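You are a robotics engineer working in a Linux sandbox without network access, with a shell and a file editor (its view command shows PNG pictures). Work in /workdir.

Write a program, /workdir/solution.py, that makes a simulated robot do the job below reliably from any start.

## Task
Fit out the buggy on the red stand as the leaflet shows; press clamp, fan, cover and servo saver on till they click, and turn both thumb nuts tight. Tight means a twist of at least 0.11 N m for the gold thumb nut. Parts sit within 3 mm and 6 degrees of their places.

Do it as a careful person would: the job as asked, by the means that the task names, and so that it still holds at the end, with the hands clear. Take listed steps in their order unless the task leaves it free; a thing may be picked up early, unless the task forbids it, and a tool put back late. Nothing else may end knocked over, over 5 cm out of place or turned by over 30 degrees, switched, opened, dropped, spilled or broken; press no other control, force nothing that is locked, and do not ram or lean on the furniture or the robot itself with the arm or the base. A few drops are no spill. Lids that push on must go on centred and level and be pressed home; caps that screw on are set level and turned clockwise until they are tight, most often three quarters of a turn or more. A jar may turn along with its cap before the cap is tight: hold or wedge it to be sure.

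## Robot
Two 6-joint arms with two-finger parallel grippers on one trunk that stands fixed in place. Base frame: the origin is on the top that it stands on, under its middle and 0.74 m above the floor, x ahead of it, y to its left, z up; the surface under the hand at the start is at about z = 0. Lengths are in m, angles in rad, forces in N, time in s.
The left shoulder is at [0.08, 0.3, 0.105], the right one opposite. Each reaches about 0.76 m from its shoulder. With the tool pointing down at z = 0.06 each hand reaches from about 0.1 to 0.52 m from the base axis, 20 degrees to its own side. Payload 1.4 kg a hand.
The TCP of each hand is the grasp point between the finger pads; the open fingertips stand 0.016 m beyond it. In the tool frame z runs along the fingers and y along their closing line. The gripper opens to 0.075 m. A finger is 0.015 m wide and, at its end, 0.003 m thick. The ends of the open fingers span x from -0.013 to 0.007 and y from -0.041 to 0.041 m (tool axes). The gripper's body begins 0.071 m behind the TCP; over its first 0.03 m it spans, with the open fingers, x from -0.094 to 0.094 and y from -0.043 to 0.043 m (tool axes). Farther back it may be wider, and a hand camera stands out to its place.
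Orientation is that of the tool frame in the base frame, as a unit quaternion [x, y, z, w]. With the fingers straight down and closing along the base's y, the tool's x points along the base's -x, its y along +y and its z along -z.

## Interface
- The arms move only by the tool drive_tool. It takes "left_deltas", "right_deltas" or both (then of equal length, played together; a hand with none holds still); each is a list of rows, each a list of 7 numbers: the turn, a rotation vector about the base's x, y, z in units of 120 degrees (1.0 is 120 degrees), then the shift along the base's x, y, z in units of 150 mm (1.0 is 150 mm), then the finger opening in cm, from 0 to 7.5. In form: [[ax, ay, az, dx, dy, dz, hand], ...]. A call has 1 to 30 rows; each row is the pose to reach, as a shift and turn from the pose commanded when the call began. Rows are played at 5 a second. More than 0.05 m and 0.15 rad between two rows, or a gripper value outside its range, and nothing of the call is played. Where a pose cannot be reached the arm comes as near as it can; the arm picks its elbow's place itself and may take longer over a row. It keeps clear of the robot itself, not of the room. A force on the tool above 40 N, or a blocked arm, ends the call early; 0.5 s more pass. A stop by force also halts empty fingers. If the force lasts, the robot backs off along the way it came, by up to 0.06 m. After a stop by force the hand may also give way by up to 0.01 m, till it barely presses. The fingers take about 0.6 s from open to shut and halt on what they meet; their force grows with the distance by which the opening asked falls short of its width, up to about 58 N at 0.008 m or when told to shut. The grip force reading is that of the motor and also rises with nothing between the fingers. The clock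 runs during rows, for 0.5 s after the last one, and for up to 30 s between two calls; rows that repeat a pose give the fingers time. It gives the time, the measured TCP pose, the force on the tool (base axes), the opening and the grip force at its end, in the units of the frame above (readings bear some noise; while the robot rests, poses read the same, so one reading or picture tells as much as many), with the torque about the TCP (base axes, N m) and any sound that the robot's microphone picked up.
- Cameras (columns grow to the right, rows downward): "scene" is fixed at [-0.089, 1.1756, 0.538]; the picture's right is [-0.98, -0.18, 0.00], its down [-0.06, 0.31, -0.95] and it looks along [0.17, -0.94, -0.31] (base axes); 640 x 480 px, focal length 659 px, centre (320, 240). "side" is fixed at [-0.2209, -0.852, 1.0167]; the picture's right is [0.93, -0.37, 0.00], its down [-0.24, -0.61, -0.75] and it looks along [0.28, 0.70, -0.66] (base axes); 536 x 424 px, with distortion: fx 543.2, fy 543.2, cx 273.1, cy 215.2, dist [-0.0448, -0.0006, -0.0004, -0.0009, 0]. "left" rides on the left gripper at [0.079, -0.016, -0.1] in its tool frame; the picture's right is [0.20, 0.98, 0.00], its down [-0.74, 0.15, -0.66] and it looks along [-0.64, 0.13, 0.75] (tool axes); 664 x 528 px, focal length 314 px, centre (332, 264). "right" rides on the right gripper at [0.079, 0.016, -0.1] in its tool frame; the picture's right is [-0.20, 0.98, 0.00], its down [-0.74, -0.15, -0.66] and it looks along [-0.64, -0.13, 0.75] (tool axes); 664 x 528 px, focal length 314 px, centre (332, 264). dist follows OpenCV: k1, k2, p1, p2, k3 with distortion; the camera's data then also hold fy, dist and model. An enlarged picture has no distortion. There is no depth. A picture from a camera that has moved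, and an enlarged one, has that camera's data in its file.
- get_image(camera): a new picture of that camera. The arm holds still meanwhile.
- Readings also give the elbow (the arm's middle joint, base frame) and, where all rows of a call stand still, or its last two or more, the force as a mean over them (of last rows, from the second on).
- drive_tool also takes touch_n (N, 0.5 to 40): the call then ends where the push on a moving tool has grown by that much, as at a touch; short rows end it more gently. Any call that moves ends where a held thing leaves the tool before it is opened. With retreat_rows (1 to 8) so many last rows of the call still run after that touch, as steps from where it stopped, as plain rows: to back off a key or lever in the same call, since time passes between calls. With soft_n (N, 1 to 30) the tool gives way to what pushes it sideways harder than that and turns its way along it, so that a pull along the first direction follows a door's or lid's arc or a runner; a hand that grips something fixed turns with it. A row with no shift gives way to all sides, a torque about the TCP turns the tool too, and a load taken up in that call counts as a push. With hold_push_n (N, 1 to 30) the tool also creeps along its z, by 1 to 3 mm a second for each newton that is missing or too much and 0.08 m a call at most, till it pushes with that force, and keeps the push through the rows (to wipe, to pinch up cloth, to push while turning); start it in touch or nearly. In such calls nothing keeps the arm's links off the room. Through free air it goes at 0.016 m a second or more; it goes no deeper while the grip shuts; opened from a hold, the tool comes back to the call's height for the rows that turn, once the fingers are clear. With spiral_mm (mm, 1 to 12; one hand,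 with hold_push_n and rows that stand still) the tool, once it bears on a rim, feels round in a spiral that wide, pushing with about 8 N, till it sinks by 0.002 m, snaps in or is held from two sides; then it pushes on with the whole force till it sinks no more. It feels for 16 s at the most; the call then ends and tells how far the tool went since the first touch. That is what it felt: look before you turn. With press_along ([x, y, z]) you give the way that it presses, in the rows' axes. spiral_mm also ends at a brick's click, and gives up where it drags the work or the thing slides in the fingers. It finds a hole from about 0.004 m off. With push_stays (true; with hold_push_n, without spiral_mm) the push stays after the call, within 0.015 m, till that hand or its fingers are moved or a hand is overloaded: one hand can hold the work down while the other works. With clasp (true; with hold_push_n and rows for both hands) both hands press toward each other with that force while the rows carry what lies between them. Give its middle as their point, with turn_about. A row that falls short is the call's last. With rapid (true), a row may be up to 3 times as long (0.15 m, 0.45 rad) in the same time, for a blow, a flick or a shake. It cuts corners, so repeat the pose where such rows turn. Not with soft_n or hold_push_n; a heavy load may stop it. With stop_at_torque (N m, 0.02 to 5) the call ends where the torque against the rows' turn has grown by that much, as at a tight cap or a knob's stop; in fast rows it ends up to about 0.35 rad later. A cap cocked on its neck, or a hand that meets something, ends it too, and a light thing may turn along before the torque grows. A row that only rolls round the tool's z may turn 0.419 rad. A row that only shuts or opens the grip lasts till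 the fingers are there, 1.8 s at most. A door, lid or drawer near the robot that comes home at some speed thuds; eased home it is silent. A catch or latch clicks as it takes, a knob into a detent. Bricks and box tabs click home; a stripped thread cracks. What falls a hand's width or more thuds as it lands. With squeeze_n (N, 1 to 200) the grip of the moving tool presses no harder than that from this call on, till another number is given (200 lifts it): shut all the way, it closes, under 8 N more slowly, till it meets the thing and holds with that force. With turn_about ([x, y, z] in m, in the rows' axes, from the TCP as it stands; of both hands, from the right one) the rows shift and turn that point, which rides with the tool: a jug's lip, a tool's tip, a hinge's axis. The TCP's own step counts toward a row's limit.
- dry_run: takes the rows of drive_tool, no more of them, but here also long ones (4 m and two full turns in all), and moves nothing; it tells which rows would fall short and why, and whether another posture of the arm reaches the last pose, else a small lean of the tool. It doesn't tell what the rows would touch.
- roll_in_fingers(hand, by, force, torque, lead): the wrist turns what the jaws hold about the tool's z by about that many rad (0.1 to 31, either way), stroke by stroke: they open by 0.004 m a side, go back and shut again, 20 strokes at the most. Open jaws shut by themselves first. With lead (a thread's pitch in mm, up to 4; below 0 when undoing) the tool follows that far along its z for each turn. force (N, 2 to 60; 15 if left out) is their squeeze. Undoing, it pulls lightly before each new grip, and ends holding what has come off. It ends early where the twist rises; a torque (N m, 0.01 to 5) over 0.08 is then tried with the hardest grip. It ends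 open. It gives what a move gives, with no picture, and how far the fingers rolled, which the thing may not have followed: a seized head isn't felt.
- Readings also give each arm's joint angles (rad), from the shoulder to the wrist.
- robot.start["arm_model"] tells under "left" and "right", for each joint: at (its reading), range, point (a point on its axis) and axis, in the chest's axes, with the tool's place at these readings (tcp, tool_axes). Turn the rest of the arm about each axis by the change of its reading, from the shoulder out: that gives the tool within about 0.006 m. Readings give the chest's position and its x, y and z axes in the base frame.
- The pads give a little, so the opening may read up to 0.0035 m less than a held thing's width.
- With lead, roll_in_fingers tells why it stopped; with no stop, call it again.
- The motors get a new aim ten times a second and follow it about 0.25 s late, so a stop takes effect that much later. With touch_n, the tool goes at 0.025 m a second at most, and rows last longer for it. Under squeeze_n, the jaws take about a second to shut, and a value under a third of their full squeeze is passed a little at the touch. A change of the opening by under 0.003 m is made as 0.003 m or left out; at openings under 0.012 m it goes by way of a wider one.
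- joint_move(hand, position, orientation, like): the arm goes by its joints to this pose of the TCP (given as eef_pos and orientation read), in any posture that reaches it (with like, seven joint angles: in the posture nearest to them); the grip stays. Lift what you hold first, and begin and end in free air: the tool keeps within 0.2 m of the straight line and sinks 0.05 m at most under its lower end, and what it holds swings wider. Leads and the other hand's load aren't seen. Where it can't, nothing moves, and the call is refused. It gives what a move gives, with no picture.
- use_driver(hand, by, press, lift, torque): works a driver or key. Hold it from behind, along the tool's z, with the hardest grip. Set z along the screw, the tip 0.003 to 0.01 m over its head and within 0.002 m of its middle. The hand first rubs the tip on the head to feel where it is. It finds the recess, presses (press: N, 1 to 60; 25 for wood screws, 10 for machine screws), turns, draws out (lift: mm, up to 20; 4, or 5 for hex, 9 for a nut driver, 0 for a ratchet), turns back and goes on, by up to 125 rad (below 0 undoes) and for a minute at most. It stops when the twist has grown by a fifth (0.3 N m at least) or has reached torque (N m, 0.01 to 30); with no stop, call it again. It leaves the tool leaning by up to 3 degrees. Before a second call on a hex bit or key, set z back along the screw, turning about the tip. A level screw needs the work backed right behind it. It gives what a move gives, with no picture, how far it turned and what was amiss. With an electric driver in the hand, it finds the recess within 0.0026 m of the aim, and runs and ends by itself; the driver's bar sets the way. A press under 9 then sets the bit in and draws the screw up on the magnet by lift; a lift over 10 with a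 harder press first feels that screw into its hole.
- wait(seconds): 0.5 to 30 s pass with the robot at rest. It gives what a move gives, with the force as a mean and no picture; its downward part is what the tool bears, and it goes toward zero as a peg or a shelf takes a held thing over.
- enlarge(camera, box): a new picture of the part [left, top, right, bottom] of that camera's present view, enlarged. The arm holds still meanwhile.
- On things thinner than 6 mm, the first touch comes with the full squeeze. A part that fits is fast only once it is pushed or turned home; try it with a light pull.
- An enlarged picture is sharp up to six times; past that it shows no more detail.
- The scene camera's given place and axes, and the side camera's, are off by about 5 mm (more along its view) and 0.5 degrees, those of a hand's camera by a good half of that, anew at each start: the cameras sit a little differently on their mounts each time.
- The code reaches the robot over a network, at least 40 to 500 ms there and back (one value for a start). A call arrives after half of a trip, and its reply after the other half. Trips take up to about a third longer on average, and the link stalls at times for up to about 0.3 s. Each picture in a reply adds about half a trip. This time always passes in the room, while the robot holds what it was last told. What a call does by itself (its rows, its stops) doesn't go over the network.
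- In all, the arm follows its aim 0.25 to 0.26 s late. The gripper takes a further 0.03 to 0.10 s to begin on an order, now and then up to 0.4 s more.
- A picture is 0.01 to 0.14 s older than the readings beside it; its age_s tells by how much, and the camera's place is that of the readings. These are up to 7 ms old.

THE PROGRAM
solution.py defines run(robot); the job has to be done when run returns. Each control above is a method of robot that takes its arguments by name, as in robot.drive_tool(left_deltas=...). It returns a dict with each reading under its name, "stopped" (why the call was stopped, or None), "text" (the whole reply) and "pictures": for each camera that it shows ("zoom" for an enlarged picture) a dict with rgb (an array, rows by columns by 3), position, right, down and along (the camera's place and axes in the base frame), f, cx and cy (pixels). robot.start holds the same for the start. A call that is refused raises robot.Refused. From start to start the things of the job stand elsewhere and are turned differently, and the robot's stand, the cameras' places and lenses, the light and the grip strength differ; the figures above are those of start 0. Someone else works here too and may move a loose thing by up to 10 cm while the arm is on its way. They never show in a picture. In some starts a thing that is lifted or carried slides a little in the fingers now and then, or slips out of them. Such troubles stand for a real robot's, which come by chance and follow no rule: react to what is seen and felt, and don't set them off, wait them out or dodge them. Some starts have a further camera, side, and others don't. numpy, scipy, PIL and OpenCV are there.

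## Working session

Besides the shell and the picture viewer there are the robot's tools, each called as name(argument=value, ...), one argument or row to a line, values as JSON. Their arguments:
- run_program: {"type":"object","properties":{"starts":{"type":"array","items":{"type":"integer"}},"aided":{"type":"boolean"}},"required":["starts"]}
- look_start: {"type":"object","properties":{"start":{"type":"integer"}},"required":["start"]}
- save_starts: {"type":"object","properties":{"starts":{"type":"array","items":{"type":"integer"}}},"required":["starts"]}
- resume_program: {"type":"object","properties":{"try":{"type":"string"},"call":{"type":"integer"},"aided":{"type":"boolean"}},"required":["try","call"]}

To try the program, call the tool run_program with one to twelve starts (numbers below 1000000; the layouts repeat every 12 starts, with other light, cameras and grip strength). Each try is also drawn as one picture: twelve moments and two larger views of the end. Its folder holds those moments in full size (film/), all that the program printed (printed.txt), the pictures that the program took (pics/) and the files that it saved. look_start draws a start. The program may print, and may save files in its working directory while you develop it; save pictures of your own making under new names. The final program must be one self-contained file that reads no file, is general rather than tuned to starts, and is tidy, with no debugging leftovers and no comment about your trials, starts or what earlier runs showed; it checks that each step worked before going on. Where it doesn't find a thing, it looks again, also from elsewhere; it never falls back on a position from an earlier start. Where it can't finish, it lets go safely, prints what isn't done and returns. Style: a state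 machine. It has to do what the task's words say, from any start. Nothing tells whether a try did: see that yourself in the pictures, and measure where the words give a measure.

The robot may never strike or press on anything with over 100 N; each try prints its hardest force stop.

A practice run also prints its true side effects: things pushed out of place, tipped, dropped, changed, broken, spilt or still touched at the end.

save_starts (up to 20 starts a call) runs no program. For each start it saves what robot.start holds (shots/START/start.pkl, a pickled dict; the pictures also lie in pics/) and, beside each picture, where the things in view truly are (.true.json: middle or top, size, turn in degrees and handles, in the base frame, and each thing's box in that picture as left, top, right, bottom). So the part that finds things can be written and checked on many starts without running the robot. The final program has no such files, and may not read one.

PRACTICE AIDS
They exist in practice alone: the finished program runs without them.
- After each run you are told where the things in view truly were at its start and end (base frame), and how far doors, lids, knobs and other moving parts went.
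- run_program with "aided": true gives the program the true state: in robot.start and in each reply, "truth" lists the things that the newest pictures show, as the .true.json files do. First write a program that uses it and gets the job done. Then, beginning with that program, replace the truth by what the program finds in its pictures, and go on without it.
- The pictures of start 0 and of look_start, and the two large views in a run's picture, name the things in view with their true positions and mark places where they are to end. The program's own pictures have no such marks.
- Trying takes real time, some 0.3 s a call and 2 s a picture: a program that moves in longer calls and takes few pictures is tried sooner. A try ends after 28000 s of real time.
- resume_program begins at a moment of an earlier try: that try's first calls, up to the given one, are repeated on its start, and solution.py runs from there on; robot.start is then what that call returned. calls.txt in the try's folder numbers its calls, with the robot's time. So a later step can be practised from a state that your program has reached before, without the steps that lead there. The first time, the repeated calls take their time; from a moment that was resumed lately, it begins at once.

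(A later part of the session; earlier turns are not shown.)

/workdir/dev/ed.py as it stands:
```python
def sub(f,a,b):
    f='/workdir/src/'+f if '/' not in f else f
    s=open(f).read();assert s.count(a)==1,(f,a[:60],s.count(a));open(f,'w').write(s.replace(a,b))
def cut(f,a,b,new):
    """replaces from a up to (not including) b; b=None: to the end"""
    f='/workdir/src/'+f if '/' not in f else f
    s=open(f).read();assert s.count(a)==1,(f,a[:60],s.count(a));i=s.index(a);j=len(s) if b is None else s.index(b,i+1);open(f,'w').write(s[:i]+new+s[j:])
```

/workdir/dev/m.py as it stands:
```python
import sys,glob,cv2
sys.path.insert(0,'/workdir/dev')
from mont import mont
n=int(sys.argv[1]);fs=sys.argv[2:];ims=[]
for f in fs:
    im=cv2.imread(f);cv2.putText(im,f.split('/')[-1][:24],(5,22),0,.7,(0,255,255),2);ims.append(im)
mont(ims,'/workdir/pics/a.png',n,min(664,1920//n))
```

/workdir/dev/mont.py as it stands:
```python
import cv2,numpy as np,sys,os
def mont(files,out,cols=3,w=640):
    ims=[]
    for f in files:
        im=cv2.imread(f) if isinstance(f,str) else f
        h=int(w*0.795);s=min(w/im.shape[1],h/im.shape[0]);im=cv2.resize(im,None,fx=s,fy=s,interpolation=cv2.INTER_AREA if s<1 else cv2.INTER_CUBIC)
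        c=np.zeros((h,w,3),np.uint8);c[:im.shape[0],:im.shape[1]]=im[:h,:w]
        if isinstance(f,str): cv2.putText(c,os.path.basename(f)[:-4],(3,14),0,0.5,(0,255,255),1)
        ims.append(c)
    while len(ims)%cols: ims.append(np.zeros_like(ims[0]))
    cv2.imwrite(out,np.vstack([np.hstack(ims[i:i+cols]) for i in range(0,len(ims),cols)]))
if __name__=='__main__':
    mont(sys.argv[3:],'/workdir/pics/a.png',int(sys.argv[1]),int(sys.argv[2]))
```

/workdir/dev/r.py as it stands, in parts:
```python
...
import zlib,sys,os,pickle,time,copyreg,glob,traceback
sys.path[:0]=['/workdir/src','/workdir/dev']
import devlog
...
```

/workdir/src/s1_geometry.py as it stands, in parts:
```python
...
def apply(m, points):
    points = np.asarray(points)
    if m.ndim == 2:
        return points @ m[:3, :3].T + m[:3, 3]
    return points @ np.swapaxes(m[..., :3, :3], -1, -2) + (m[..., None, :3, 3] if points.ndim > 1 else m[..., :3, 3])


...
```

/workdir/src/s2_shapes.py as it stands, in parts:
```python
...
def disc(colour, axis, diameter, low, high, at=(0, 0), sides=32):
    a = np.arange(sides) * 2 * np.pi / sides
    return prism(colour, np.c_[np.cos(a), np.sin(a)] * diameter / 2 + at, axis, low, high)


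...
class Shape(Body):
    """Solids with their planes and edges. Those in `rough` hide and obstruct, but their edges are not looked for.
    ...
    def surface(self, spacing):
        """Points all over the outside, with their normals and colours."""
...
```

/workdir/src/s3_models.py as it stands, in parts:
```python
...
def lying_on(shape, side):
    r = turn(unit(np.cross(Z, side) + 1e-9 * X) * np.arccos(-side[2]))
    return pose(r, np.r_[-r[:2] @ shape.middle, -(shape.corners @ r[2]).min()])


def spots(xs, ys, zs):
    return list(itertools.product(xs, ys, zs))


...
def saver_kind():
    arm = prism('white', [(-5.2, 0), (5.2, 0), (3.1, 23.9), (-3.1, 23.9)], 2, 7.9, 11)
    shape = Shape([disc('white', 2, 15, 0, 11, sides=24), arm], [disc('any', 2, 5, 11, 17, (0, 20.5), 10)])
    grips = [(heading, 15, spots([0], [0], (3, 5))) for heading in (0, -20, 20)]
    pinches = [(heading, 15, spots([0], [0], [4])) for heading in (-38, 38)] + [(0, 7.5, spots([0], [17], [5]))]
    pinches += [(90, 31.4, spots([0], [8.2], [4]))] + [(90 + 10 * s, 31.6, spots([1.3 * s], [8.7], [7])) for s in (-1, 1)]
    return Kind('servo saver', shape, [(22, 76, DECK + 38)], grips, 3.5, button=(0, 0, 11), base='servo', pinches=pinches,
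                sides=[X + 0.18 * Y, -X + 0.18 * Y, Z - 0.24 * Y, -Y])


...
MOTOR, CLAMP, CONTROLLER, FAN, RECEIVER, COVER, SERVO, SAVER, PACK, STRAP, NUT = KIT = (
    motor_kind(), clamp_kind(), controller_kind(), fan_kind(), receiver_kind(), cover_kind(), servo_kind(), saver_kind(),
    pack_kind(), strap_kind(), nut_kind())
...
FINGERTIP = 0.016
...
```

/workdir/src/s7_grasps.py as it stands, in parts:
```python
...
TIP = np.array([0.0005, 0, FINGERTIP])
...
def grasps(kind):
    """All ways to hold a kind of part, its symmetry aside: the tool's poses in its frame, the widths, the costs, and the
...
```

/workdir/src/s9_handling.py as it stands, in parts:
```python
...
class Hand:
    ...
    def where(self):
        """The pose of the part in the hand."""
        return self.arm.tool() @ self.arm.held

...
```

```bash
cd /workdir; cat src/s7_grasps.py
```

```text
from s6_arm import *  # DEV

# ----------------------------------------------------------------------------------------------------------------------
# What is known of the bench, and the choice of grasps
# ----------------------------------------------------------------------------------------------------------------------
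TIP = np.array([0.0005, 0, FINGERTIP])
PARKED = {hand: np.array([0.9 * SIDE[hand], -0.3, 1.2, 1.3, 0, 0]) for hand in HANDS}


class Part:
    def __init__(self, kind, where):
        self.kind, self.where, self.seat = kind, where, None

    @property
    def thing(self):
        return self.kind.shape, self.where

    @property
    def middle(self):
        return apply(self.where, self.kind.shape.middle)

    @property
    def rests(self):
        """The ways in which it may be laid down: none of them farther from upright than it is."""
        return self.kind.rests[self.kind.rests[:, 2, 2] > min(self.where[2, 2] - 0.15, 0.9)]


class Bench:
    """The arms and all things round them, in the buggy's frame."""

    def __init__(self, arms):
        self.arms, self.parts, self.buggy, self.table = arms, [], [], None
        self.random = np.random.default_rng(0)

    def fixtures(self):
        feet = [(ARM_FOOT, arm.base @ pose(p=arm_base(hand) * (1, 1, 0))) for hand, arm in self.arms.items()]
        return [*self.buggy, (MAST, self.arms['left'].base), *feet]

    def things(self, without=None):
        return self.fixtures() + [self.table.clutter] + [part.thing for part in self.parts if part is not without]

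    def screens(self, camera, lens, arm=None, q=None):
        """The pixels of a picture that known things take up. A hand's camera is given with its arm and that arm's posture."""
        things = [(shape, inv(camera) @ where) for shape, where in self.fixtures() + [part.thing for part in self.parts]]
        spheres = [arm_spheres(other.hand, other.frames(other.q), OPEN) for other in self.arms.values() if other is not arm]
        if arm:
            spheres.append(arm_spheres(arm.hand, arm.frames(q), 0)[:2])
            things.append((hand_shape(round(arm.gap / MM)), inv(arm.mount)))
        return lens.cover(things, placed(inv(camera), np.vstack(sum(spheres, []))))

    def other(self, arm):
        return next(other for other in self.arms.values() if other is not arm)

    def space(self, arm, gap=0.0):
        other = self.other(arm)
        spheres = np.vstack(arm_spheres(other.hand, other.frames(other.q), OPEN))
        load = apply(arm.held, skin(arm.load.kind)) if arm.load else None
        return Space(arm, self.things(arm.load), spheres, max(gap, arm.gap), load)

    def park(self, arm):
        if joint_span(arm.q - PARKED[arm.hand]) > 0.04:
            self.move(arm, PARKED[arm.hand])

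    def travel(self, arm, q, gap=None):
        """Moves an arm to a posture, once the other one is out of the way."""
        self.park(self.other(arm))
        self.move(arm, q, gap)

    def move(self, arm, q, gap=None):
        space = self.space(arm, gap or 0.0)
        way = arm.load and space.careful_route(arm.q, q, functools.partial(self.fall_risks, arm)) or space.route(arm.q, q)
        if way is None:
            raise Trouble(f'the {arm.hand} arm has no free way')
        arm.sag = np.zeros(6)
        arm.follow([posture for corner in way[1:-1] for posture in (corner, corner)] + [q], gap)
        if joint_span(arm.q - q) > 0.012:
            note('off after travel', (arm.q - q) * 1000)  # DEV
            arm.relax()
            arm.follow([q])

    def fall_risks(self, arm, q):
        """How bad it would be if the load fell in these postures: from high up, or on something other than the open table."""
        middles = apply(arm.tool(q) @ arm.held, arm.load.kind.shape.middle)
        return middles[:, 2].clip(0.05) / 0.05 + np.minimum(openness_costs(self, middles * (1, 1, 0), arm.load), 4)

    def planned_space(self, arm, without):
        """The room that an arm will have once the other one is parked."""
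        other = self.other(arm)
        spheres = np.vstack(arm_spheres(other.hand, other.frames(PARKED[other.hand]), OPEN))
        return Space(arm, self.things(without), spheres, OPEN)


@functools.cache
def skin(kind):
    """Points all over a part."""
    points = np.vstack([kind.shape.surface(6 * MM)[0], kind.shape.corners])
    return points[np.unique(np.rint(points / (4 * MM)), axis=0, return_index=True)[1]]


def pinch_poses(kind, heading, place, tilts):
    """The tool's poses in a part's frame, with the fingertips at a place and the hand tilted about their closing line."""
    spins = np.array([0, np.pi] if kind.turns == 1 else [0])
    r = rot(2, np.pi / 2 - heading + spins)[:, None] @ DOWN @ rot(1, tilts)
    return pose(r, place - r @ TIP + Z * 0.0055 * np.abs(np.sin(tilts))[:, None] * (kind is STRAP)).reshape(-1, 4, 4)


@functools.cache
def grasps(kind):
    """All ways to hold a kind of part, its symmetry aside: the tool's poses in its frame, the widths, the costs, and the
    further costs of seating it that way. The saver's arm is best seen where it points to the camera's side."""
    found = []
    for number, (heading, width, places) in enumerate(kind.grips + kind.pinches):
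        firm = number < len(kind.grips)
        for rank, place in enumerate(places):
            most = 180 if rank == 0 and len(kind.rests) > 1 else 138 if kind is CLAMP else 48
            cost = 0.25 * (rank > 0) + min((norm(place[:2]) / 0.02) ** 2, 1 + norm(place[:2]) / 0.03) + (not firm)
            found += [(tool, width, cost, 2.5 * (kind is SAVER and tool[1, 0] < 0) if firm else np.inf)
                      for tool in pinch_poses(kind, heading, place, np.arange(-most, most + 1, 6) * DEG)]
    if kind is MOTOR:
        rolls = [pose(p=0.018 * Z) @ pose(rot(0, angle * DEG)) @ pose(p=-0.018 * Z) for angle in (-32, -16, 16, 32)]
        found += [(roll @ tool, width, cost + 0.5, 0) for roll in rolls for tool, width, cost, _ in found[::2]]
    return tuple(map(np.array, zip(*found)))


def shortage(room, enough):
    """A cost that begins where the room is less than enough and grows as it runs out."""
    return np.where(room > 0, 6 * np.maximum(1 - room / enough, 0) ** 2, np.inf)


def lean_costs(tools):
    lean = np.arccos(np.clip(-tools[..., 2, 2], -1, 1))
    return np.where(lean < 75 * DEG, (lean / 0.5) ** 2, np.inf)


def table_costs(hand, tools):
    """The cost of the hand's lean and of its nearness to the table."""
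    palm = palm_spheres(hand)
    heights = [tools[..., 2, :3] @ points.T + tools[..., 2, 3:] for points in (palm[:, :3], finger_cloud(0.03)[::2])]
    return (lean_costs(tools) + shortage((heights[0] - palm[:, 3]).min(-1) - 0.002, 0.012)
            + shortage(heights[1].min(-1) - 0.0003, 0.002))


def failure_costs(arm, tools):
    """Poses like those in which something has gone wrong are the last to be tried again."""
    gaps = [apart(failed, tools) for failed in arm.failures]
    return sum(3 * np.exp(-(distance / 0.03) ** 2 - (angle / 0.35) ** 2) for distance, angle in gaps)


def hold_costs(space, tools, widths, seated=False):
    """How hard it is to have the hand in these poses, and by how much each finger can then open."""
    shape = tools.shape[:-2]
    tools, widths = tools.reshape(-1, 4, 4), np.broadcast_to(widths, shape).ravel()
    q, margin = space.arm.solve(tools)
    costs = shortage(margin - 0.02, 0.12) + lean_costs(tools) * (3 if seated else 1) + failure_costs(space.arm, tools)
    plays, enough = np.zeros(len(tools)), 0.002 if seated else 0.005
    for width in np.unique(widths):
        use = np.nonzero(np.isfinite(costs) & (widths == width))[0]
        if len(use):
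            space.gap = min(OPEN, width + 0.012)
            costs[use] += shortage(space.body(q[use]) - 0.002, 0.012)
            costs[use] += shortage(apply(tools[use], finger_cloud(width, FINGER_EDGES))[..., 2].min(-1) - 0.0003, 0.002)
            use = use[np.isfinite(costs[use])]
        if len(use):
            shut, narrow, wide = [space.fingers(tools[use], width + 2 * play) for play in (0, 0.003, 0.007)]
            options = [shortage(np.minimum(shut, narrow) - 0.0005, enough) + 0.7,
                       shortage(np.min([shut, narrow, wide], 0) - 0.0005, enough)]
            costs[use] += np.min(options, 0)
            plays[use] = np.where(options[0] < options[1], 0.003, 0.007)
    return costs.reshape(shape), plays.reshape(shape)


def along(offsets, spacing=0.004):
    """Points on the way from the origin through some others."""
    ends = [np.zeros(3), *offsets]
    return np.vstack([np.linspace(a, b, int(norm(b - a) / spacing) + 2)[1:] for a, b in zip(ends, ends[1:])])


def ways_out(tool, loaded):
    """Ways on which the hand may leave a pose, as offsets from it, the plainest first."""
    back = -tool[:3, 2]
    level = unit(np.cross(tool[:3, 1], Z))
    level = level if level @ back >= 0 else -level
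    for height in (0.045, 0.03, 0.07):
        yield [Z * height]
        if back[2] < 0.99:
            yield [back * height]
    for length in (0.02, 0.04, 0.06, 0.09, 0.13):
        for angle in (0, 25, -25, 50, -50, 75, -75, 110, -110, 180) if loaded else (0, 180):
            slide = rot(2, angle * DEG) @ level * length + Z * 0.003
            yield [Z * 0.003, slide, slide + Z * 0.035]


def onward_room(space, tool, heading):
    """The room on the best of some straight ways on from a pose; there is none where that pose lies in a pocket."""
    ways = unit([Z, -tool[:3, 2], heading])[:, None] * [[0.015], [0.03], [0.05], [0.07]]
    q, margin = space.arm.solve(pose(p=ways.reshape(-1, 3)) @ tool)
    return np.where(margin > 0, space.all(q), 0.006).reshape(3, -1).min(1).max() - 0.003


def way_out(space, tool, gap, load=None, part=None):
    """The best way between a pose and free air, and its cost. The open fingers have to pass the part."""
    space.gap, space.load = gap, None if load is None else np.c_[load, np.zeros(len(load))]
    best = np.inf, None
    for rank, offsets in enumerate(ways_out(tool, load is not None)):
        if 0.04 * rank >= best[0]:
            break
        tools = pose(tool[:3, :3], tool[:3, 3] + along(offsets))
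        q, margin = space.arm.solve(tools)
        if margin.min() < 0.02:
            continue
        room = space.all(q[-1:])[0]
        cost = 0.04 * rank + shortage(room - 0.006, 0.012)
        rooms = (lambda: space.fingers(tools[1:]).min(),
                 lambda: space.body(q).min() / 2,
                 lambda: onward_room(space, tools[-1], offsets[-1]) if room < 0.025 else room,
                 lambda: distance_to(space.things, apply(tools[1:], load), 0.02).min() + 0.001 if part is None
                 else space.fingers(tools, things=[part]).min() + 0.003)
        for least in rooms:
            if cost < best[0]:
                cost += shortage(least(), 0.005)
        if cost < best[0]:
            best = cost, offsets
    space.load = None
    return best


class Hold:
    """A grasp of a part at one place, with the opening of the fingers and the ways of the open and the loaded hand."""

    def __init__(self, space, kind, index, where, seated=False):
        self.arm, self.index, self.where, self.seated = space.arm, index, where, seated
        self.grasp, self.width, cost, _ = [values[index] for values in grasps(kind)]
        self.tool = shifted(where @ self.grasp, Z * (kind.drop + 0.0015) * seated)
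        room_cost, play = hold_costs(space, self.tool, self.width, seated)
        self.gap, self.cost = min(OPEN, self.width + 2 * play), (cost + room_cost) * (1.5 if seated else 1)
        if np.isfinite(self.cost):
            cost, self.open_way = way_out(space, self.tool, self.gap, part=(kind.shape, where))
            self.cost += cost
        if np.isfinite(self.cost):
            lift = Z * (kind.entry + 0.003) * seated
            cost, way = way_out(space, shifted(self.tool, lift), self.width, apply(inv(self.grasp), skin(kind)))
            self.cost, self.loaded_way = self.cost + cost, way and [lift + offset for offset in way]


def rough_costs(space, kind, places, seated=False):
    """The cost of each grasp (columns) at each place (rows), the ways in and out aside."""
    tools, widths, costs, seating_costs = grasps(kind)
    room_costs = hold_costs(space, shifted(places[:, None] @ tools, Z * (kind.drop + 0.0015) * seated), widths, seated)[0]
    return (room_costs + costs + seating_costs) * 1.5 if seated else room_costs + costs


def cheapest(rough, exact, tries=8):
    """Works out the choices with the least rough costs till none can be better; `exact` gives a cost and a result."""
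    best = np.inf, None
    for count, index in enumerate(np.argsort(rough)[:4 * tries]):
        if rough[index] >= best[0] - 0.3 or count >= tries and best[1] is not None:
            break
        best = min(best, exact(index), key=lambda choice: choice[0])
    return best


class Options:
    """An arm's grasps of a part at one place, rated roughly; they are worked out in full on demand."""

    def __init__(self, space, kind, where, seated=False):
        self.space, self.kind, self.seated, self.holds = space, kind, seated, {}
        self.places = where @ kind.alike
        self.table = rough_costs(space, kind, self.places, seated)
        self.costs = self.table.min(0)

    def work_out(self, index, row):
        return Hold(self.space, self.kind, index, self.places[row], self.seated)

    def hold(self, index):
        """The cost of a grasp, and the grasp."""
        def exact(row):
            hold = self.work_out(index, row)
            return hold.cost, hold

        if index not in self.holds:
            self.holds[index] = cheapest(self.table[:, index], exact, 1)
        return self.holds[index]


NUT_GAP = 0.03


def turning_arc(space, seat):
    """The longest free run of tool poses clockwise round a stud. The hand leans so that the wrist is over the stud."""
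    r, space.gap = DOWN @ rot(1, -14 * DEG), NUT_GAP
    tools = seat @ flat(0, 0, 0.0055, -np.arange(96) * 7.5 * DEG) @ pose(r, -r @ TIP)
    q, margin = space.arm.solve(tools)
    free = (margin > 0.05) & (space.body(q) > 0.005) & (space.fingers(tools) > 0.002)
    runs = ndimage.label(free)[0]
    return tools[free & (runs == np.bincount(runs, free).argmax())]


# ----------------------------------------------------------------------------------------------------------------------
# Moves: straight to the goal, or by way of a free place on the table for another grasp or the other arm
# ----------------------------------------------------------------------------------------------------------------------
STAGING_COST, WORST_HOLD = 2.0, 6.0


def openness_costs(bench, points, without):
    """How hard it is to get at things that lie at these points of the table."""
    room = distance_to(bench.things(without), points[:, None] * (1, 1, 0) + Z * [[0.012], [0.045], [0.09]]).min(1)
    room = np.minimum(room, bench.table.openness(points) + 0.02)
    reach = np.array([norm((points - apply(arm.base, arm_base(hand)))[:, :2]) for hand, arm in bench.arms.items()])
    far = (np.maximum(np.maximum(0.22 - reach, reach - 0.44), 0) / 0.05) ** 2
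    return shortage(room - 0.012, 0.06) + far.min(0)


def table_grid(step):
    x, y = np.meshgrid(np.arange(-0.3, 0.3, step), np.arange(-0.36, 0.36, step))
    return np.c_[x.ravel(), y.ravel(), 0 * x.ravel()]


def free_places(bench, part, away):
    """Poses on the open table, well away from some points, in which a part may be put down, and their costs."""
    points = table_grid(0.025)
    costs = openness_costs(bench, points, part) + norm(points - part.middle)
    costs += sum(shortage(norm((points - point)[:, :2]) - 0.12, 0.08) for point in away)
    chosen = []
    for k in np.argsort(costs)[:np.count_nonzero(costs < costs.min() + 3)]:
        if all(norm(points[k] - points[j]) > 0.04 for j in chosen):
            chosen.append(k)
    yaws = np.arange(18) * 20 * DEG
    places = flat(points[chosen, :1], points[chosen, 1:2], 0, yaws)[:, :, None] @ part.rests
    costs = np.broadcast_to(costs[chosen, None, None], places.shape[:3]).ravel()
    places = places.reshape(-1, 4, 4)
    room = distance_to(bench.things(part), apply(places, skin(part.kind)[::9])).min(-1)
    return places, costs + shortage(room - 0.01, 0.02)


def reach_costs(arm, tools):
    """A quick guess at how awkward tool poses are."""
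    local = inv(arm.base) @ tools
    margin = inverse(arm.hand, local)[1]
    near = norm((local[..., :3, 3] - arm_base(arm.hand))[..., :2]) - 0.12
    return shortage(margin - 0.03, 0.15) + shortage(near, 0.1) + table_costs(arm.hand, tools)


def resting(kind, where):
    """The pose on the table that lies nearest to a given one."""
    rest = kind.rests[np.argmax(kind.rests[:, 2, :3] @ where[2, :3])]
    turned = flat(0, 0, 0, yaw_of(where @ inv(rest))) @ rest
    return shifted(turned, (apply(where, kind.shape.middle) - apply(turned, kind.shape.middle)) * (1, 1, 0))


def release_poses(part, places, grasp):
    """A part that is turned over is let go on an edge, where it rights itself, so that the hand need not lean so far."""
    if len(part.rests) == 1:
        return places
    tools, corners = places @ grasp, part.kind.shape.corners
    lean, lying = np.arctan2(-tools[..., 2, 0], -tools[..., 2, 2]), apply(places, corners)
    width = np.ptp(lying @ np.cross(tools[..., :3, 1], Z)[..., None], axis=(-1, -2))
    most = np.minimum(0.5 * np.arctan2(width, np.ptp(lying[..., 2], axis=-1)), 25 * DEG)
    tipped = tools @ pose(rot(1, np.sign(lean) * np.clip(np.abs(lean) - 25 * DEG, 0, most))) @ inv(grasp)
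    return shifted(tipped, -Z * apply(tipped, corners)[..., 2].min(-1, keepdims=True))


def best_holds(part, options, count=4):
    """Some of the cheapest grasps that also serve on the open table, for each way that the part may be laid there."""
    tools, found = grasps(options.kind)[0], {}
    for rest in part.rests:
        costs = options.costs + table_costs(options.space.arm.hand, release_poses(part, rest, tools) @ tools)
        usable = (index for index in np.argsort(costs)[:4 * count] if np.isfinite(costs[index]) and options.hold(index)[1])
        found.update({index: options.hold(index)[1] for index in itertools.islice(usable, count)})
    return list(found.values())


def turnovers(part):
    """The slanting grasps with which a part can be set upright, rated with the moves that are then still to come."""
    ways = part.kind.grips + part.kind.pinches if len(part.rests) > 1 else []
    return [types.SimpleNamespace(grasp=tool, width=width, cost=10) for heading, width, places in ways
            for tool in pinch_poses(part.kind, heading, places[0], np.array([-54, 54]) * DEG)]


def staged_move(bench, part, firsts, goals, away=()):
    """The best move to a free place with one of some (space, hold) pairs, rated with the move that can follow it."""
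    kind = part.kind
    lasts = [(goal.space, hold) for goal in goals for hold in best_holds(part, goal) + turnovers(part)]
    if not firsts or not lasts:
        return np.inf, None
    places, place_costs = free_places(bench, part, away)
    releases = [release_poses(part, places, hold.grasp)[:, None] for _, hold in firsts]
    variants = [places[:, None] @ kind.alike[::max(1, kind.turns // 4)]] * len(lasts)
    visits = list(zip(firsts + lasts, releases + variants))

    def rated(costs, among):
        drops, lifts = costs[:len(firsts)], costs[len(firsts):]
        return drops, place_costs[among] + lifts.min(0) + STAGING_COST

    drops, after = rated(np.array([hold.cost + reach_costs(space.arm, poses @ hold.grasp).min(1)
                                   for (space, hold), poses in visits]), slice(None))
    rough = drops.min(0) + after
    short = np.argsort(rough)[:min(150, np.isfinite(rough).sum())]
    drops, after = rated(np.array([hold.cost + hold_costs(space, poses[short] @ hold.grasp, hold.width)[0].min(1)
                                   for (space, hold), poses in visits]), short)

    def exact(k):
        row = drops[:, k].argmin()
        space, first = firsts[row]
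        drop = Hold(space, kind, first.index, releases[row][short[k], 0])
        return first.cost + drop.cost + after[k], (first, drop)

    return cheapest(drops.min(0) + after, exact, 4)


def direct_move(pick, goal):
    def exact(index):
        (pick_cost, first), (goal_cost, last) = pick.hold(index), goal.hold(index)
        return pick_cost + goal_cost, (first, last)

    return cheapest(pick.costs + goal.costs, exact)


def first_holds(part, picks):
    return [(pick.space, hold) for pick in picks for hold in best_holds(part, pick)]


def next_move(bench, part, picks, goals, away=()):
    """The cost of bringing a part to a goal, and the holds for taking it up and for putting it down next, if there are any."""
    moves = [direct_move(*pair) for pair in zip(picks, goals)]
    if min(cost for cost, _ in moves) > min(p.costs.min() for p in picks) + min(g.costs.min() for g in goals) + STAGING_COST:
        moves.append(staged_move(bench, part, first_holds(part, picks), goals, away))
    return min(moves, key=lambda choice: choice[0])


# ----------------------------------------------------------------------------------------------------------------------
# Raking: a part that the fingers cannot get at is pushed into the open with the edge or the end of the strap
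# ----------------------------------------------------------------------------------------------------------------------
RAKE_HEIGHTS, RAKE_GAP = (0.003, 0.0075), 0.006
RAKE_EDGES = [(yaw, (0.01 * np.cos(yaw), 0.089 - overlap), 0.002 / (overlap - 0.008) * 2.5)
              for yaw in (0, np.pi) for overlap in (0.04, 0.025, 0.013)] + [(-np.pi / 2, (0, 0.089), 1.5)]


def plight(bench, part, points):
    """How bad it is for a part to lie at these points: how far they are from the open table, and how open that is."""
    grid = table_grid(0.015)
    return (openness_costs(bench, grid, part) + 60 * norm(points[:, None] - grid)).min(1)


def handiness(bench, part, places):
    """A quick guess at the cost of the best grasp of a part at each of some places."""
    tools, widths, costs, _ = grasps(part.kind)
    some = np.nonzero(costs < 1.2)[0][::3] if len(costs) < 200 else np.nonzero(costs < 0.2)[0][::2]
    places, best = places[:, None] @ part.kind.alike[::max(1, part.kind.turns // 8)], np.inf
    for arm in bench.arms.values():
        space = bench.planned_space(arm, part)
        space.outline = FINGER_POINTS[::6]
        best = np.minimum(best, [(hold_costs(space, place[:, None] @ tools[some], widths[some])[0] + costs[some]).min()
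                                 for place in places])
    return best


def strokes(bench, part):
    """Poses of the strap at the start of a push, its shifts, and the costs; the best first."""
    obstacles = [thing for thing in bench.things(part) if thing[0] is not STRAP.shape]
    points, middle, rake = apply(part.where, skin(part.kind)), part.middle * (1, 1, 0), skin(STRAP)[::3]
    low = points[points[:, 2] < points[:, 2].min() + 0.012] - middle
    headings, lengths = np.arange(24) * 15 * DEG, np.array([0.025, 0.045, 0.07, 0.1, 0.135, 0.175])
    ends = middle + rot(2, headings)[:, None, :, 0] * lengths[:, None]
    plights = plight(bench, part, np.vstack([middle, *ends]))
    squeeze, found = min(0.003, distance_to(obstacles, points, 0.02).min()) - 0.0012, []
    for heading, end_costs in zip(headings, plights[1:].reshape(24, -1)):
        way, local = rot(2, heading) @ X, low @ rot(2, heading)
        steps = np.arange(0.005, lengths[-1] + 0.011, 0.005)
        free = np.minimum.accumulate(distance_to(obstacles, points[::2] + steps[:, None, None] * way, 0.02).min(1))
        rolls = 4 * (way @ part.where[:3, 1]) ** 2 if part.kind is MOTOR else 0
        for yaw, at, way_cost in RAKE_EDGES:
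            start = flat(0, 0, RAKE_HEIGHTS[0], yaw) @ flat(-at[0], -at[1])
            span = apply(start, STRAP.shape.corners)[:, 1]
            faced = local[(local[:, 1] > span.min() - 0.002) & (local[:, 1] < span.max() + 0.002)]
            rear = faced[:, 0].min()
            touch = faced[faced[:, 0] < rear + 0.004, 1]
            askew = max(touch.min(), -touch.max(), 0) / 0.015
            start = flat(*middle[:2], 0, heading) @ shifted(start, X * (rear - RAKE_GAP))
            swept = apply(start, rake) + np.r_[0, steps][::2, None, None] * way
            rises = np.subtract(RAKE_HEIGHTS, RAKE_HEIGHTS[0])
            rooms = np.minimum.accumulate([distance_to(obstacles, swept + Z * rise, 0.02).min(1) for rise in rises], 1)
            room_costs = shortage(rooms - 0.001, 0.007) + rises[:, None] * 200
            for length, end_cost in zip(lengths, end_costs):
                k = int(length / 0.005)
                level = room_costs[:, k // 2 + 1].argmin()
                cost = (0.7 * end_cost + rolls + (way_cost + askew ** 2) * (0.5 + 10 * length) + 3 * length
                        + room_costs[level, k // 2 + 1] + 0.3 * shortage(free[k] + 0.002, 0.008))
                if end_cost < plights[0] + 1 and free[k] > squeeze and np.isfinite(cost):
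                    found.append((shifted(start, Z * rises[level]), way * length, cost, end_cost < plights[0] - 0.7))
    shifts = list({tuple(shift) for _, shift, *_ in found})
    after = dict(zip(shifts, handiness(bench, part, pose(p=shifts) @ part.where))) if found else {}
    found = [(start, shift + unit(shift) * RAKE_GAP, cost + min(after[tuple(shift)], 12))
             for start, shift, cost, gains in found if gains or after[tuple(shift)] < WORST_HOLD]
    return sorted(found, key=lambda stroke: stroke[2])


class Sweep:
    """A grasp of the strap for one stroke, with the loaded hand's way to its start."""

    def __init__(self, space, index, where, shift, cost, pushed):
        self.arm, self.index, self.where, self.shift, self.pushed = space.arm, index, where, shift, pushed
        self.grasp, self.width = grasps(STRAP)[0][index], grasps(STRAP)[1][index]
        self.tool, things = where @ self.grasp, space.things
        space.things = things + [pushed.thing]
        way_cost, self.loaded_way = way_out(space, self.tool, self.width, apply(inv(self.grasp), skin(STRAP)))
        self.cost, space.things = cost + way_cost, things


class Sweeps(Options):
    """An arm's grasps of the strap for pushing a part."""

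    def __init__(self, space, pushed, choices):
        space.things, space.gap = [thing for thing in space.things if thing[1] is not pushed.where], 0.012
        self.space, self.kind, self.pushed, self.holds = space, STRAP, pushed, {}
        self.choices = [(start @ variant, shift, cost) for start, shift, cost in choices for variant in STRAP.alike]
        starts, shifts, costs = map(np.array, zip(*self.choices))
        tools, _, grasp_costs, _ = grasps(STRAP)
        usable = np.rint(np.arccos(np.clip(-tools[:, 2, 2], -1, 1)) / (6 * DEG)) % 2 == 0
        self.table = costs[:, None] + np.where(usable, 0.3 * (grasp_costs + lean_costs(tools)), np.inf)
        worst = np.zeros_like(self.table)
        for share in (0, 1, 0.5, 0.25, 0.75):
            for cells in np.array_split(np.argwhere(np.isfinite(self.table + worst)), 10):
                row, column = cells.T
                poses = shifted(starts[row], share * shifts[row]) @ tools[column]
                worst[row, column] = np.maximum(worst[row, column], self.hardships(poses) if len(row) else 0)
        self.table += worst
        self.costs = self.table.min(0)

    def hardships(self, tools):
        q, margin = self.space.arm.solve(tools)
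        costs, fingers = shortage(margin - 0.03, 0.12) + failure_costs(self.space.arm, tools), finger_cloud(0.012, FINGER_POINTS[::6])
        for room in (lambda use: distance_to(self.space.things + [self.pushed.thing], apply(tools[use], fingers), 0.02).min(-1),
                     lambda use: self.space.body(q[use])):
            use = np.isfinite(costs)
            if use.any():
                costs[use] += shortage(room(use) - 0.003, 0.01)
        return costs

    def work_out(self, index, row):
        return Sweep(self.space, index, *self.choices[row][:2], self.table[row, index], self.pushed)


def rake_move(bench, part, strap, picks):
    """The cost of pushing a part, and the holds for the next move with the strap on the way to that, if there are any."""
    choices = strokes(bench, part)
    for some in filter(None, (choices[:60], choices[60:200], choices[200:])):
        sweeps = [Sweeps(bench.planned_space(pick.space.arm, strap), part, some) for pick in picks]
        cost, move = next_move(bench, strap, picks, sweeps, [part.middle])
        if move:
            return cost, move
    return np.inf, None
```

```bash
cd /workdir; grep -n "SPILL\|BELIEF\|RESULT\|TROUBLE\|grip \|truth servo saver" runs/042_start72/out.txt | cut -c1-150 | sed -n 1,40p; ls runs/042_start72/*.jpg | tr '\n' ' ' | sed 's#runs/042_start72/##g'
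```

```text
188:162 431s RESULT cannot spill thumb nut
191:169 438s grip [0.2 -0.19 0.47] 44.9 45.6 57.8 [0.2 -0.7 1.1]
193:171 442s SPILL cover turned 92.6 from [216.2 255.8 39.3]
194:173 443s TROUBLE spilt
209:178 450s BELIEF cover [-0 -0 -1] [233.0 248.3 9.5]
231:181 461s RESULT cover after 1 [([0.503, 0.291, 0.01], 0)]
234:189 470s grip [0.05 0.54 0.19] 19.2 20.0 58.4 [-0.2 -0.6 1.9]
236:192 482s SPILL servo turned 104.4 from [163.3 260.8 84.0]
237:194 483s TROUBLE spilt
242:198 487s BELIEF servo [-0 -0 -1] [174.9 241.2 20.5]
248:201 491s RESULT servo after 1 [([0.445, 0.285, 0.021], 0)]
250:203 494s    truth servo saver at [87.0 218.0 6.0] yaw 35.0 tilt 0 | error [0.43 0.5 0.58] 0.16
251:208 497s grip [-0.6 0.13 -0.34] 13.8 15.0 57.8 [-0.5 0 1.8]
253:210 502s SPILL servo saver turned 101.6 from [118.6 295.7 68.1]
254:212 503s TROUBLE spilt
281:216 512s BELIEF servo saver [0.98 0.18 -0] [155.7 310.2 6.0]
282:216 512s    truth servo saver at [154.0 311.0 6.0] yaw -33.0 tilt 90 | error [-0.28 0.85 -0.03] -90.1
285:218 522s    truth servo saver at [154.0 311.0 6.0] yaw -33.0 tilt 90 | error [0.56 -0.48 1] -91.3
286:221 523s grip [0.33 -0.54 -0.2] 0 31.6 44.4 [-0.7 0.4 4.6]
287:224 525s TROUBLE the fingers did not close on the servo saver as they should
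318:228 538s BELIEF servo saver [0.98 0.18 -0] [164.9 318.8 6.0]
319:228 538s    truth servo saver at [161.0 319.0 6.0] yaw -34.0 tilt 90 | error [2.02 1.47 -0.03] -90.5
322:230 547s    truth servo saver at [161.0 319.0 6.0] yaw -34.0 tilt 90 | error [1.85 0.04 0.81] -91.8
323:233 549s grip [-0.24 0.42 -0.89] 13.1 31.6 58.0 [0.5 -0.6 6.8]
324:236 550s TROUBLE the fingers did not close on the servo saver as they should
343:240 560s BELIEF servo saver [-0 -1 -0] [166.8 321.8 15.7]
344:240 560s    truth servo saver at [168.0 327.0 6.0] yaw -36.0 tilt 90 | error [-3.2 -3.7 10.0] 89.4
347:242 576s    truth servo saver at [168.0 327.0 6.0] yaw -36.0 tilt 90 | error [-4.4 -6.8 11.0] 88.8
348:246 578s grip [0.65 0.14 -1.46] 13.4 15.0 57.8 [2.6 0.6 2.7]
352:255 588s BELIEF servo saver [-0 -0 -1] [97.4 298.1 8.5]
353:255 588s    truth servo saver at [112.0 286.0 6.0] yaw -66.0 tilt 90 | error [-14.7 12.3 0] 86.2
384:258 593s RESULT servo saver after 4 [([0.382, 0.331, 0.006], 90)]
387:263 602s grip [-0.35 -0.59 0.22] 26.9 28.0 58.1 [0.1 0.9 -0.1]
389:266 607s SPILL fan turned 98.7 from [-156.7 53.7 76.8]
390:268 608s TROUBLE spilt
413:273 617s BELIEF fan [-0 -0 -1] [-143.9 43.4 5.6]
435:276 623s RESULT fan after 1 [([0.125, 0.088, 0.006], 0)]
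436:276 623s RESULT cannot spill receiver
fit0006b.jpg fit0010b.jpg fit0013b.jpg fit0016b.jpg fit0019b.jpg fit0023b.jpg fit0026b.jpg fit0029b.jpg fit0032b.jpg fit0035b.jpg fit0038b.jpg fit0041b.jpg fit0044b.jpg fit0047b.jpg fit0050b.jpg fit0052b.jpg fit0055b.jpg fit0061b.jpg fit0066b.jpg fit0069b.jpg fit0072b.jpg fit0074b.jpg fit0077b.jpg fit0080b.jpg fit0083b.jpg fit0086b.jpg fit0086p.jpg fit0090b.jpg fit0090p.jpg fit0093p.jpg fit0097p.jpg fit0101b.jpg fit0101p.jpg fit0104b.jpg fit0104p.jpg fit0107b.jpg fit0107p.jpg fit0110b.jpg fit0110p.jpg fit0113b.jpg fit0113p.jpg fit0117b.jpg fit0117p.jpg fit0120b.jpg fit0120p.jpg fit0123b.jpg fit0125b.jpg fit0128b.jpg fit0131b.jpg fit0137b.jpg fit0139b.jpg fit0142b.jpg fit0145b.jpg fit0149p.jpg fit0152b.jpg fit0155b.jpg fit0157b.jpg fit0161b.jpg fit0161p.jpg fit0164p.jpg fit0178p.jpg fit0181p.jpg fit0183p.jpg fit0198p.jpg fit0201b.jpg fit0201p.jpg fit0203p.jpg fit0216p.jpg fit0218p.jpg fit0228p.jpg fit0230p.jpg fit0240p.jpg fit0242p.jpg fit0249l.jpg fit0258b.jpg fit0258p.jpg fit0260p.jpg fit0273p.jpg fit0276b.jpg fit0276p.jpg 
```

```bash
cd /workdir; r=runs/042_start72; python dev/m.py 3 $r/fit0203p.jpg $r/fit0218p.jpg $r/fit0230p.jpg $r/fit0240p.jpg $r/fit0242p.jpg $r/fit0249l.jpg; grep -n "MOVE" $r/out.txt | cut -c1-170
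```

```text
283:216 517s MOVE servo saver left 1.19 0.2 > 1.19 0.2 [110.5 284.8 7.5] 0 tip [-1.3 8.7 7.0] w 31.6
320:228 543s MOVE servo saver left 1.34 0.2 > 1.19 0.2 [110.5 284.8 7.5] 0 tip [-1.3 8.7 7.0] w 31.6
345:240 571s MOVE servo saver left 6.9 18.0 > 4.0 47.0 [98.3 294.7 3.2] 0 tip [0 0 3.0] w 15.0
```

View /workdir/pics/a.png

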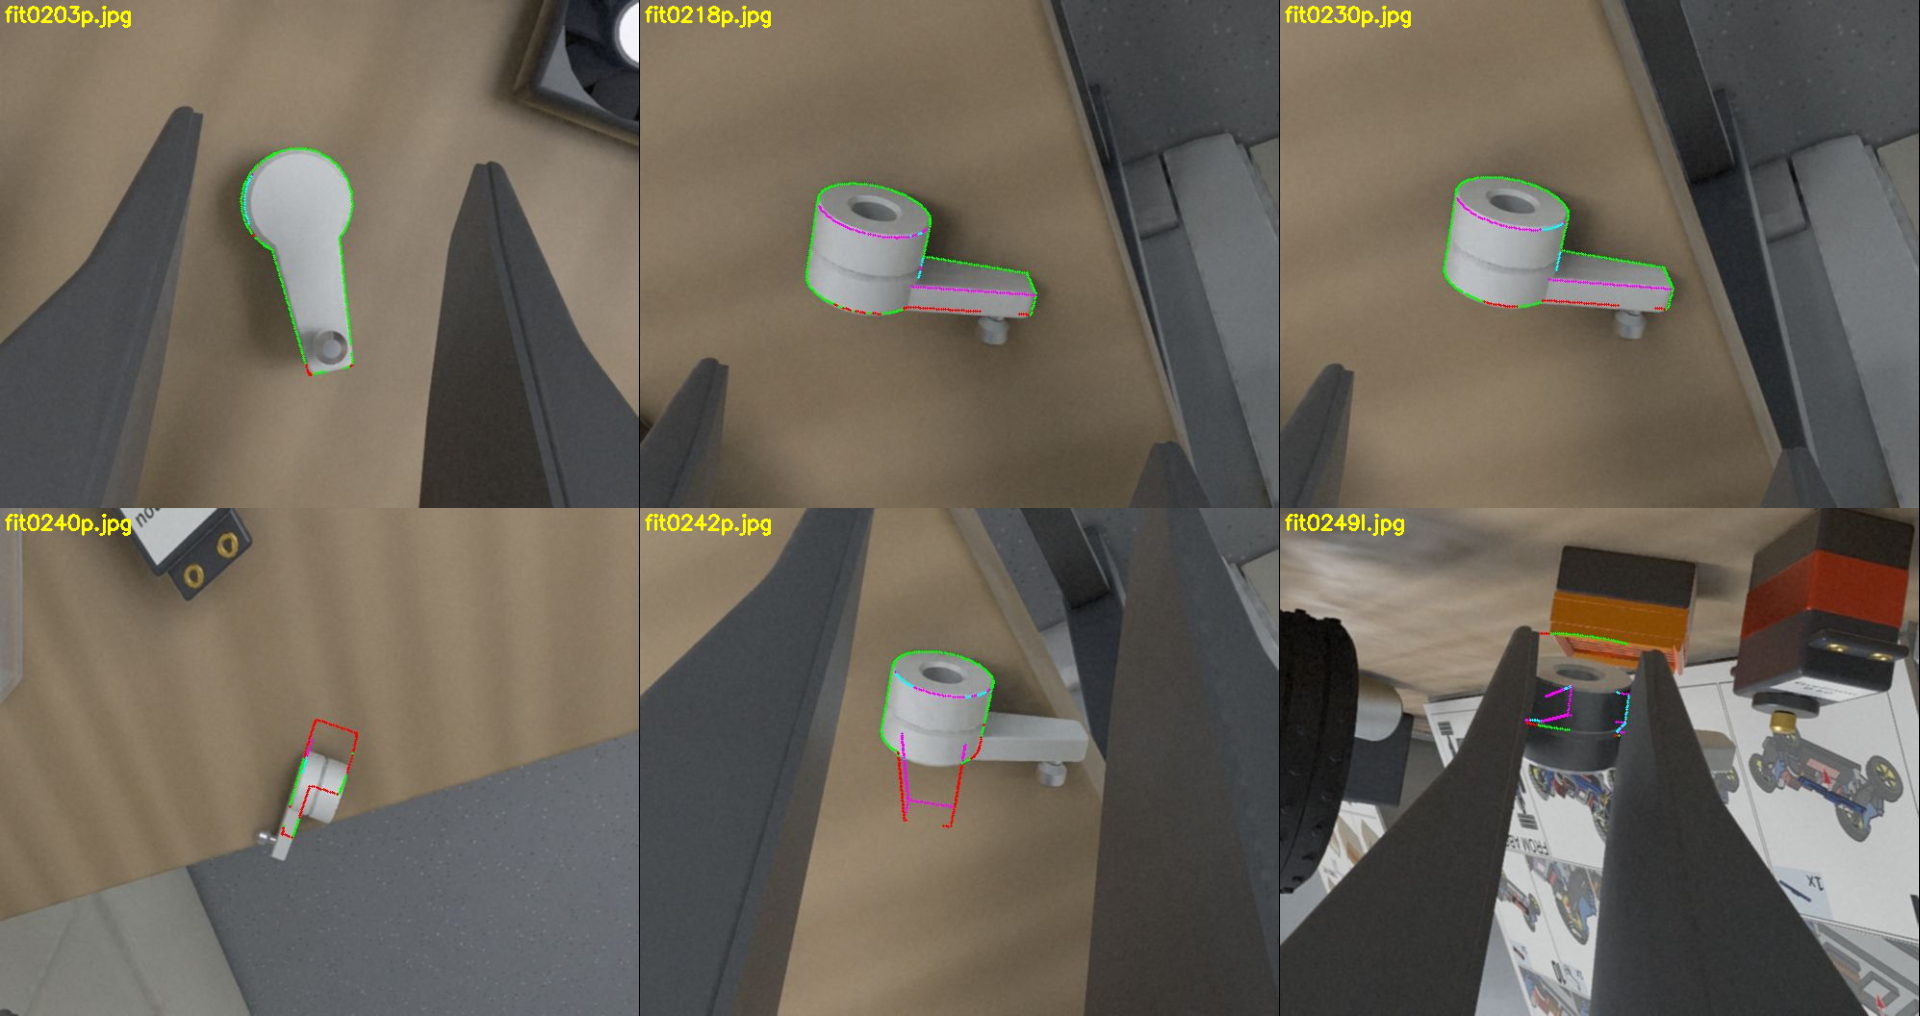

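```bash
cd /workdir; cp -r src bak/src_ctx11_start; cat > /tmp/e1.py <<'EOF'
import sys; sys.path.insert(0,'/workdir/dev')
from ed import *
sub('s3_models.py', """-(shape.corners @ r[2]).min()])""", """-(np.vstack(shape.solids[:shape.exact]) @ r[2]).min()])""")
sub('s3_models.py', """    shape = Shape([disc('white', 2, 15, 0, 11, sides=24), arm], [disc('any', 2, 5, 11, 17, (0, 20.5), 10)])""",
"""    bore = disc('silver', 2, 6, -0.02, 1, sides=16)
    shape = Shape([disc('white', 2, 15, 0, 11, sides=24), arm, bore], [disc('any', 2, 5, 11, 17, (0, 20.5), 10)])""")
sub('s3_models.py', """    pinches += [(90, 31.4, spots([0], [8.2], [4]))] + [(90 + 10 * s, 31.6, spots([1.3 * s], [8.7], [7])) for s in (-1, 1)]""",
"""    pinches += [(90 + 10 * s, 31.6, [(x * s, 8.4 + 0.18 * x, z)]) for s in (-1, 1) for x, z in ((4, 8), (0, 9.3), (2.5, 7))]""")
sub('s3_models.py', """sides=[X + 0.18 * Y, -X + 0.18 * Y, Z - 0.24 * Y, -Y])""", """sides=[X + 0.18 * Y, -X + 0.18 * Y, Z])""")
EOF
python /tmp/e1.py; cat > dev/h6.py <<'EOF'
import sys; sys.path.insert(0,'/workdir/src')
from s7_grasps import *
def bites(kind,tools,widths):
    points=np.vstack([np.vstack(kind.shape.solids[:kind.shape.exact]),kind.shape.surface(1.5*MM)[0]])
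    x,y,z=np.moveaxis(apply(inv(tools),points),-1,0)
    depth=np.minimum(np.minimum(FINGERTIP-z,0.006-x),x+0.005+0.9*(FINGERTIP-z))
    return np.min([np.where(s*y>(s*y).max(1,keepdims=True)-0.0006,depth,-1).max(1) for s in (-1,1)],0)
for kind in KIT:
    tools,widths,costs,seat=grasps(kind)
    b=bites(kind,tools,widths)*1000
    tips=np.round(apply(tools,TIP)*1000,0); key=np.c_[tips[:,:2],np.round(widths*1000,1),np.isfinite(seat)]
    tilt=np.arccos(np.clip(-tools[:,2,2],-1,1))/DEG
    print(kind.name,len(b),'bite<2.5:',(b<2.5).sum(),'upright-ish:',((b<2.5)&(tilt<50)).sum())
    for k in np.unique(np.c_[key,tips[:,2]],axis=0):
        m=(np.c_[key,tips[:,2]]==k).all(1)
        if (b[m]<2.5).any() and kind is not MOTOR: print('    ',k,m.sum(),'bad',(b[m]<2.5).sum(),'tilts bad',np.unique(np.round(tilt[m&(b<2.5)]))[[0,-1]],'best',b[m].max().round(1))
EOF
python dev/h6.py
```

```text
motor 774 bite<2.5: 111 upright-ish: 0
clamp 357 bite<2.5: 36 upright-ish: 36
     [-5.   0.  43.8  1.   6. ] 9 bad 6 tilts bad [ 0. 36.] best 4.8
     [-5.   0.  43.8  1.   7. ] 38 bad 7 tilts bad [12. 48.] best 13.2
     [ 0.   0.  43.8  1.   6. ] 9 bad 6 tilts bad [ 0. 36.] best 4.8
     [ 0.   0.  43.8  1.   7. ] 38 bad 6 tilts bad [12. 42.] best 11.3
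     [ 5.   0.  43.8  1.   6. ] 9 bad 6 tilts bad [ 0. 36.] best 4.7
     [ 5.   0.  43.8  1.   7. ] 38 bad 5 tilts bad [12. 42.] best 13.2
speed controller 292 bite<2.5: 0 upright-ish: 0
fan 95 bite<2.5: 0 upright-ish: 0
receiver 584 bite<2.5: 0 upright-ish: 0
cover 190 bite<2.5: 0 upright-ish: 0
servo 706 bite<2.5: 60 upright-ish: 0
     [-18.   0.  20.   0.  18.] 122 bad 8 tilts bad [ 78. 102.] best 22.4
     [ 0.  0. 54.  0. 23.] 122 bad 52 tilts bad [ 90. 180.] best 9.3
servo saver 1566 bite<2.5: 1090 upright-ish: 324
     [-4.   9.  31.6  0.   8. ] 122 bad 74 tilts bad [  0. 180.] best 5.7
     [-3.   9.  31.6  0.   7. ] 77 bad 43 tilts bad [ 30. 180.] best 5.3
     [-2.   9.  31.6  0.   7. ] 45 bad 31 tilts bad [ 18. 180.] best 4.9
     [ 0.  0. 15.  0.  4.] 244 bad 198 tilts bad [  0. 180.] best 5.3
     [ 0.  0. 15.  1.  3.] 366 bad 205 tilts bad [  0. 180.] best 7.9
     [ 0.  0. 15.  1.  5.] 102 bad 60 tilts bad [ 0. 48.] best 6.4
     [ 0.   8.  31.6  0.   9. ] 244 bad 244 tilts bad [  0. 180.] best 2.4
     [ 0.  17.   7.5  0.   5. ] 122 bad 87 tilts bad [  0. 180.] best 13.6
     [ 2.   9.  31.6  0.   7. ] 44 bad 28 tilts bad [ 18. 180.] best 4.9
     [ 3.   9.  31.6  0.   7. ] 78 bad 46 tilts bad [ 24. 180.] best 5.3
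     [ 4.   9.  31.6  0.   8. ] 122 bad 74 tilts bad [  0. 180.] best 5.7
pack 374 bite<2.5: 0 upright-ish: 0
strap 51 bite<2.5: 51 upright-ish: 51
     [  0.  -13.   11.5   1.    6. ] 1 bad 1 tilts bad [0. 0.] best -3.6
     [  0.  -13.   11.5   1.    7. ] 4 bad 4 tilts bad [ 6. 12.] best -3.2
     [  0.  -13.   11.5   1.    8. ] 4 bad 4 tilts bad [18. 24.] best -2.9
     [  0.  -13.   11.5   1.    9. ] 4 bad 4 tilts bad [30. 36.] best -2.7
     [  0.  -13.   11.5   1.   10. ] 4 bad 4 tilts bad [42. 48.] best -2.7
     [ 0.   0.  11.5  1.   6. ] 1 bad 1 tilts bad [0. 0.] best -3.6
     [ 0.   0.  11.5  1.   7. ] 4 bad 4 tilts bad [ 6. 12.] best -3.2
     [ 0.   0.  11.5  1.   8. ] 4 bad 4 tilts bad [18. 24.] best -2.8
     [ 0.   0.  11.5  1.   9. ] 4 bad 4 tilts bad [30. 36.] best -2.6
     [ 0.   0.  11.5  1.  10. ] 4 bad 4 tilts bad [42. 48.] best -2.7
     [ 0.  13.  11.5  1.   6. ] 1 bad 1 tilts bad [0. 0.] best -3.6
     [ 0.  13.  11.5  1.   7. ] 4 bad 4 tilts bad [ 6. 12.] best -3.2
     [ 0.  13.  11.5  1.   8. ] 4 bad 4 tilts bad [18. 24.] best -2.9
     [ 0.  13.  11.5  1.   9. ] 4 bad 4 tilts bad [30. 36.] best -2.6
     [ 0.  13.  11.5  1.  10. ] 4 bad 4 tilts bad [42. 48.] best -2.7
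thumb nut 78 bite<2.5: 4 upright-ish: 0
     [ 0.  0. 20.  1.  4.] 61 bad 4 tilts bad [174. 180.] best 8.0
```

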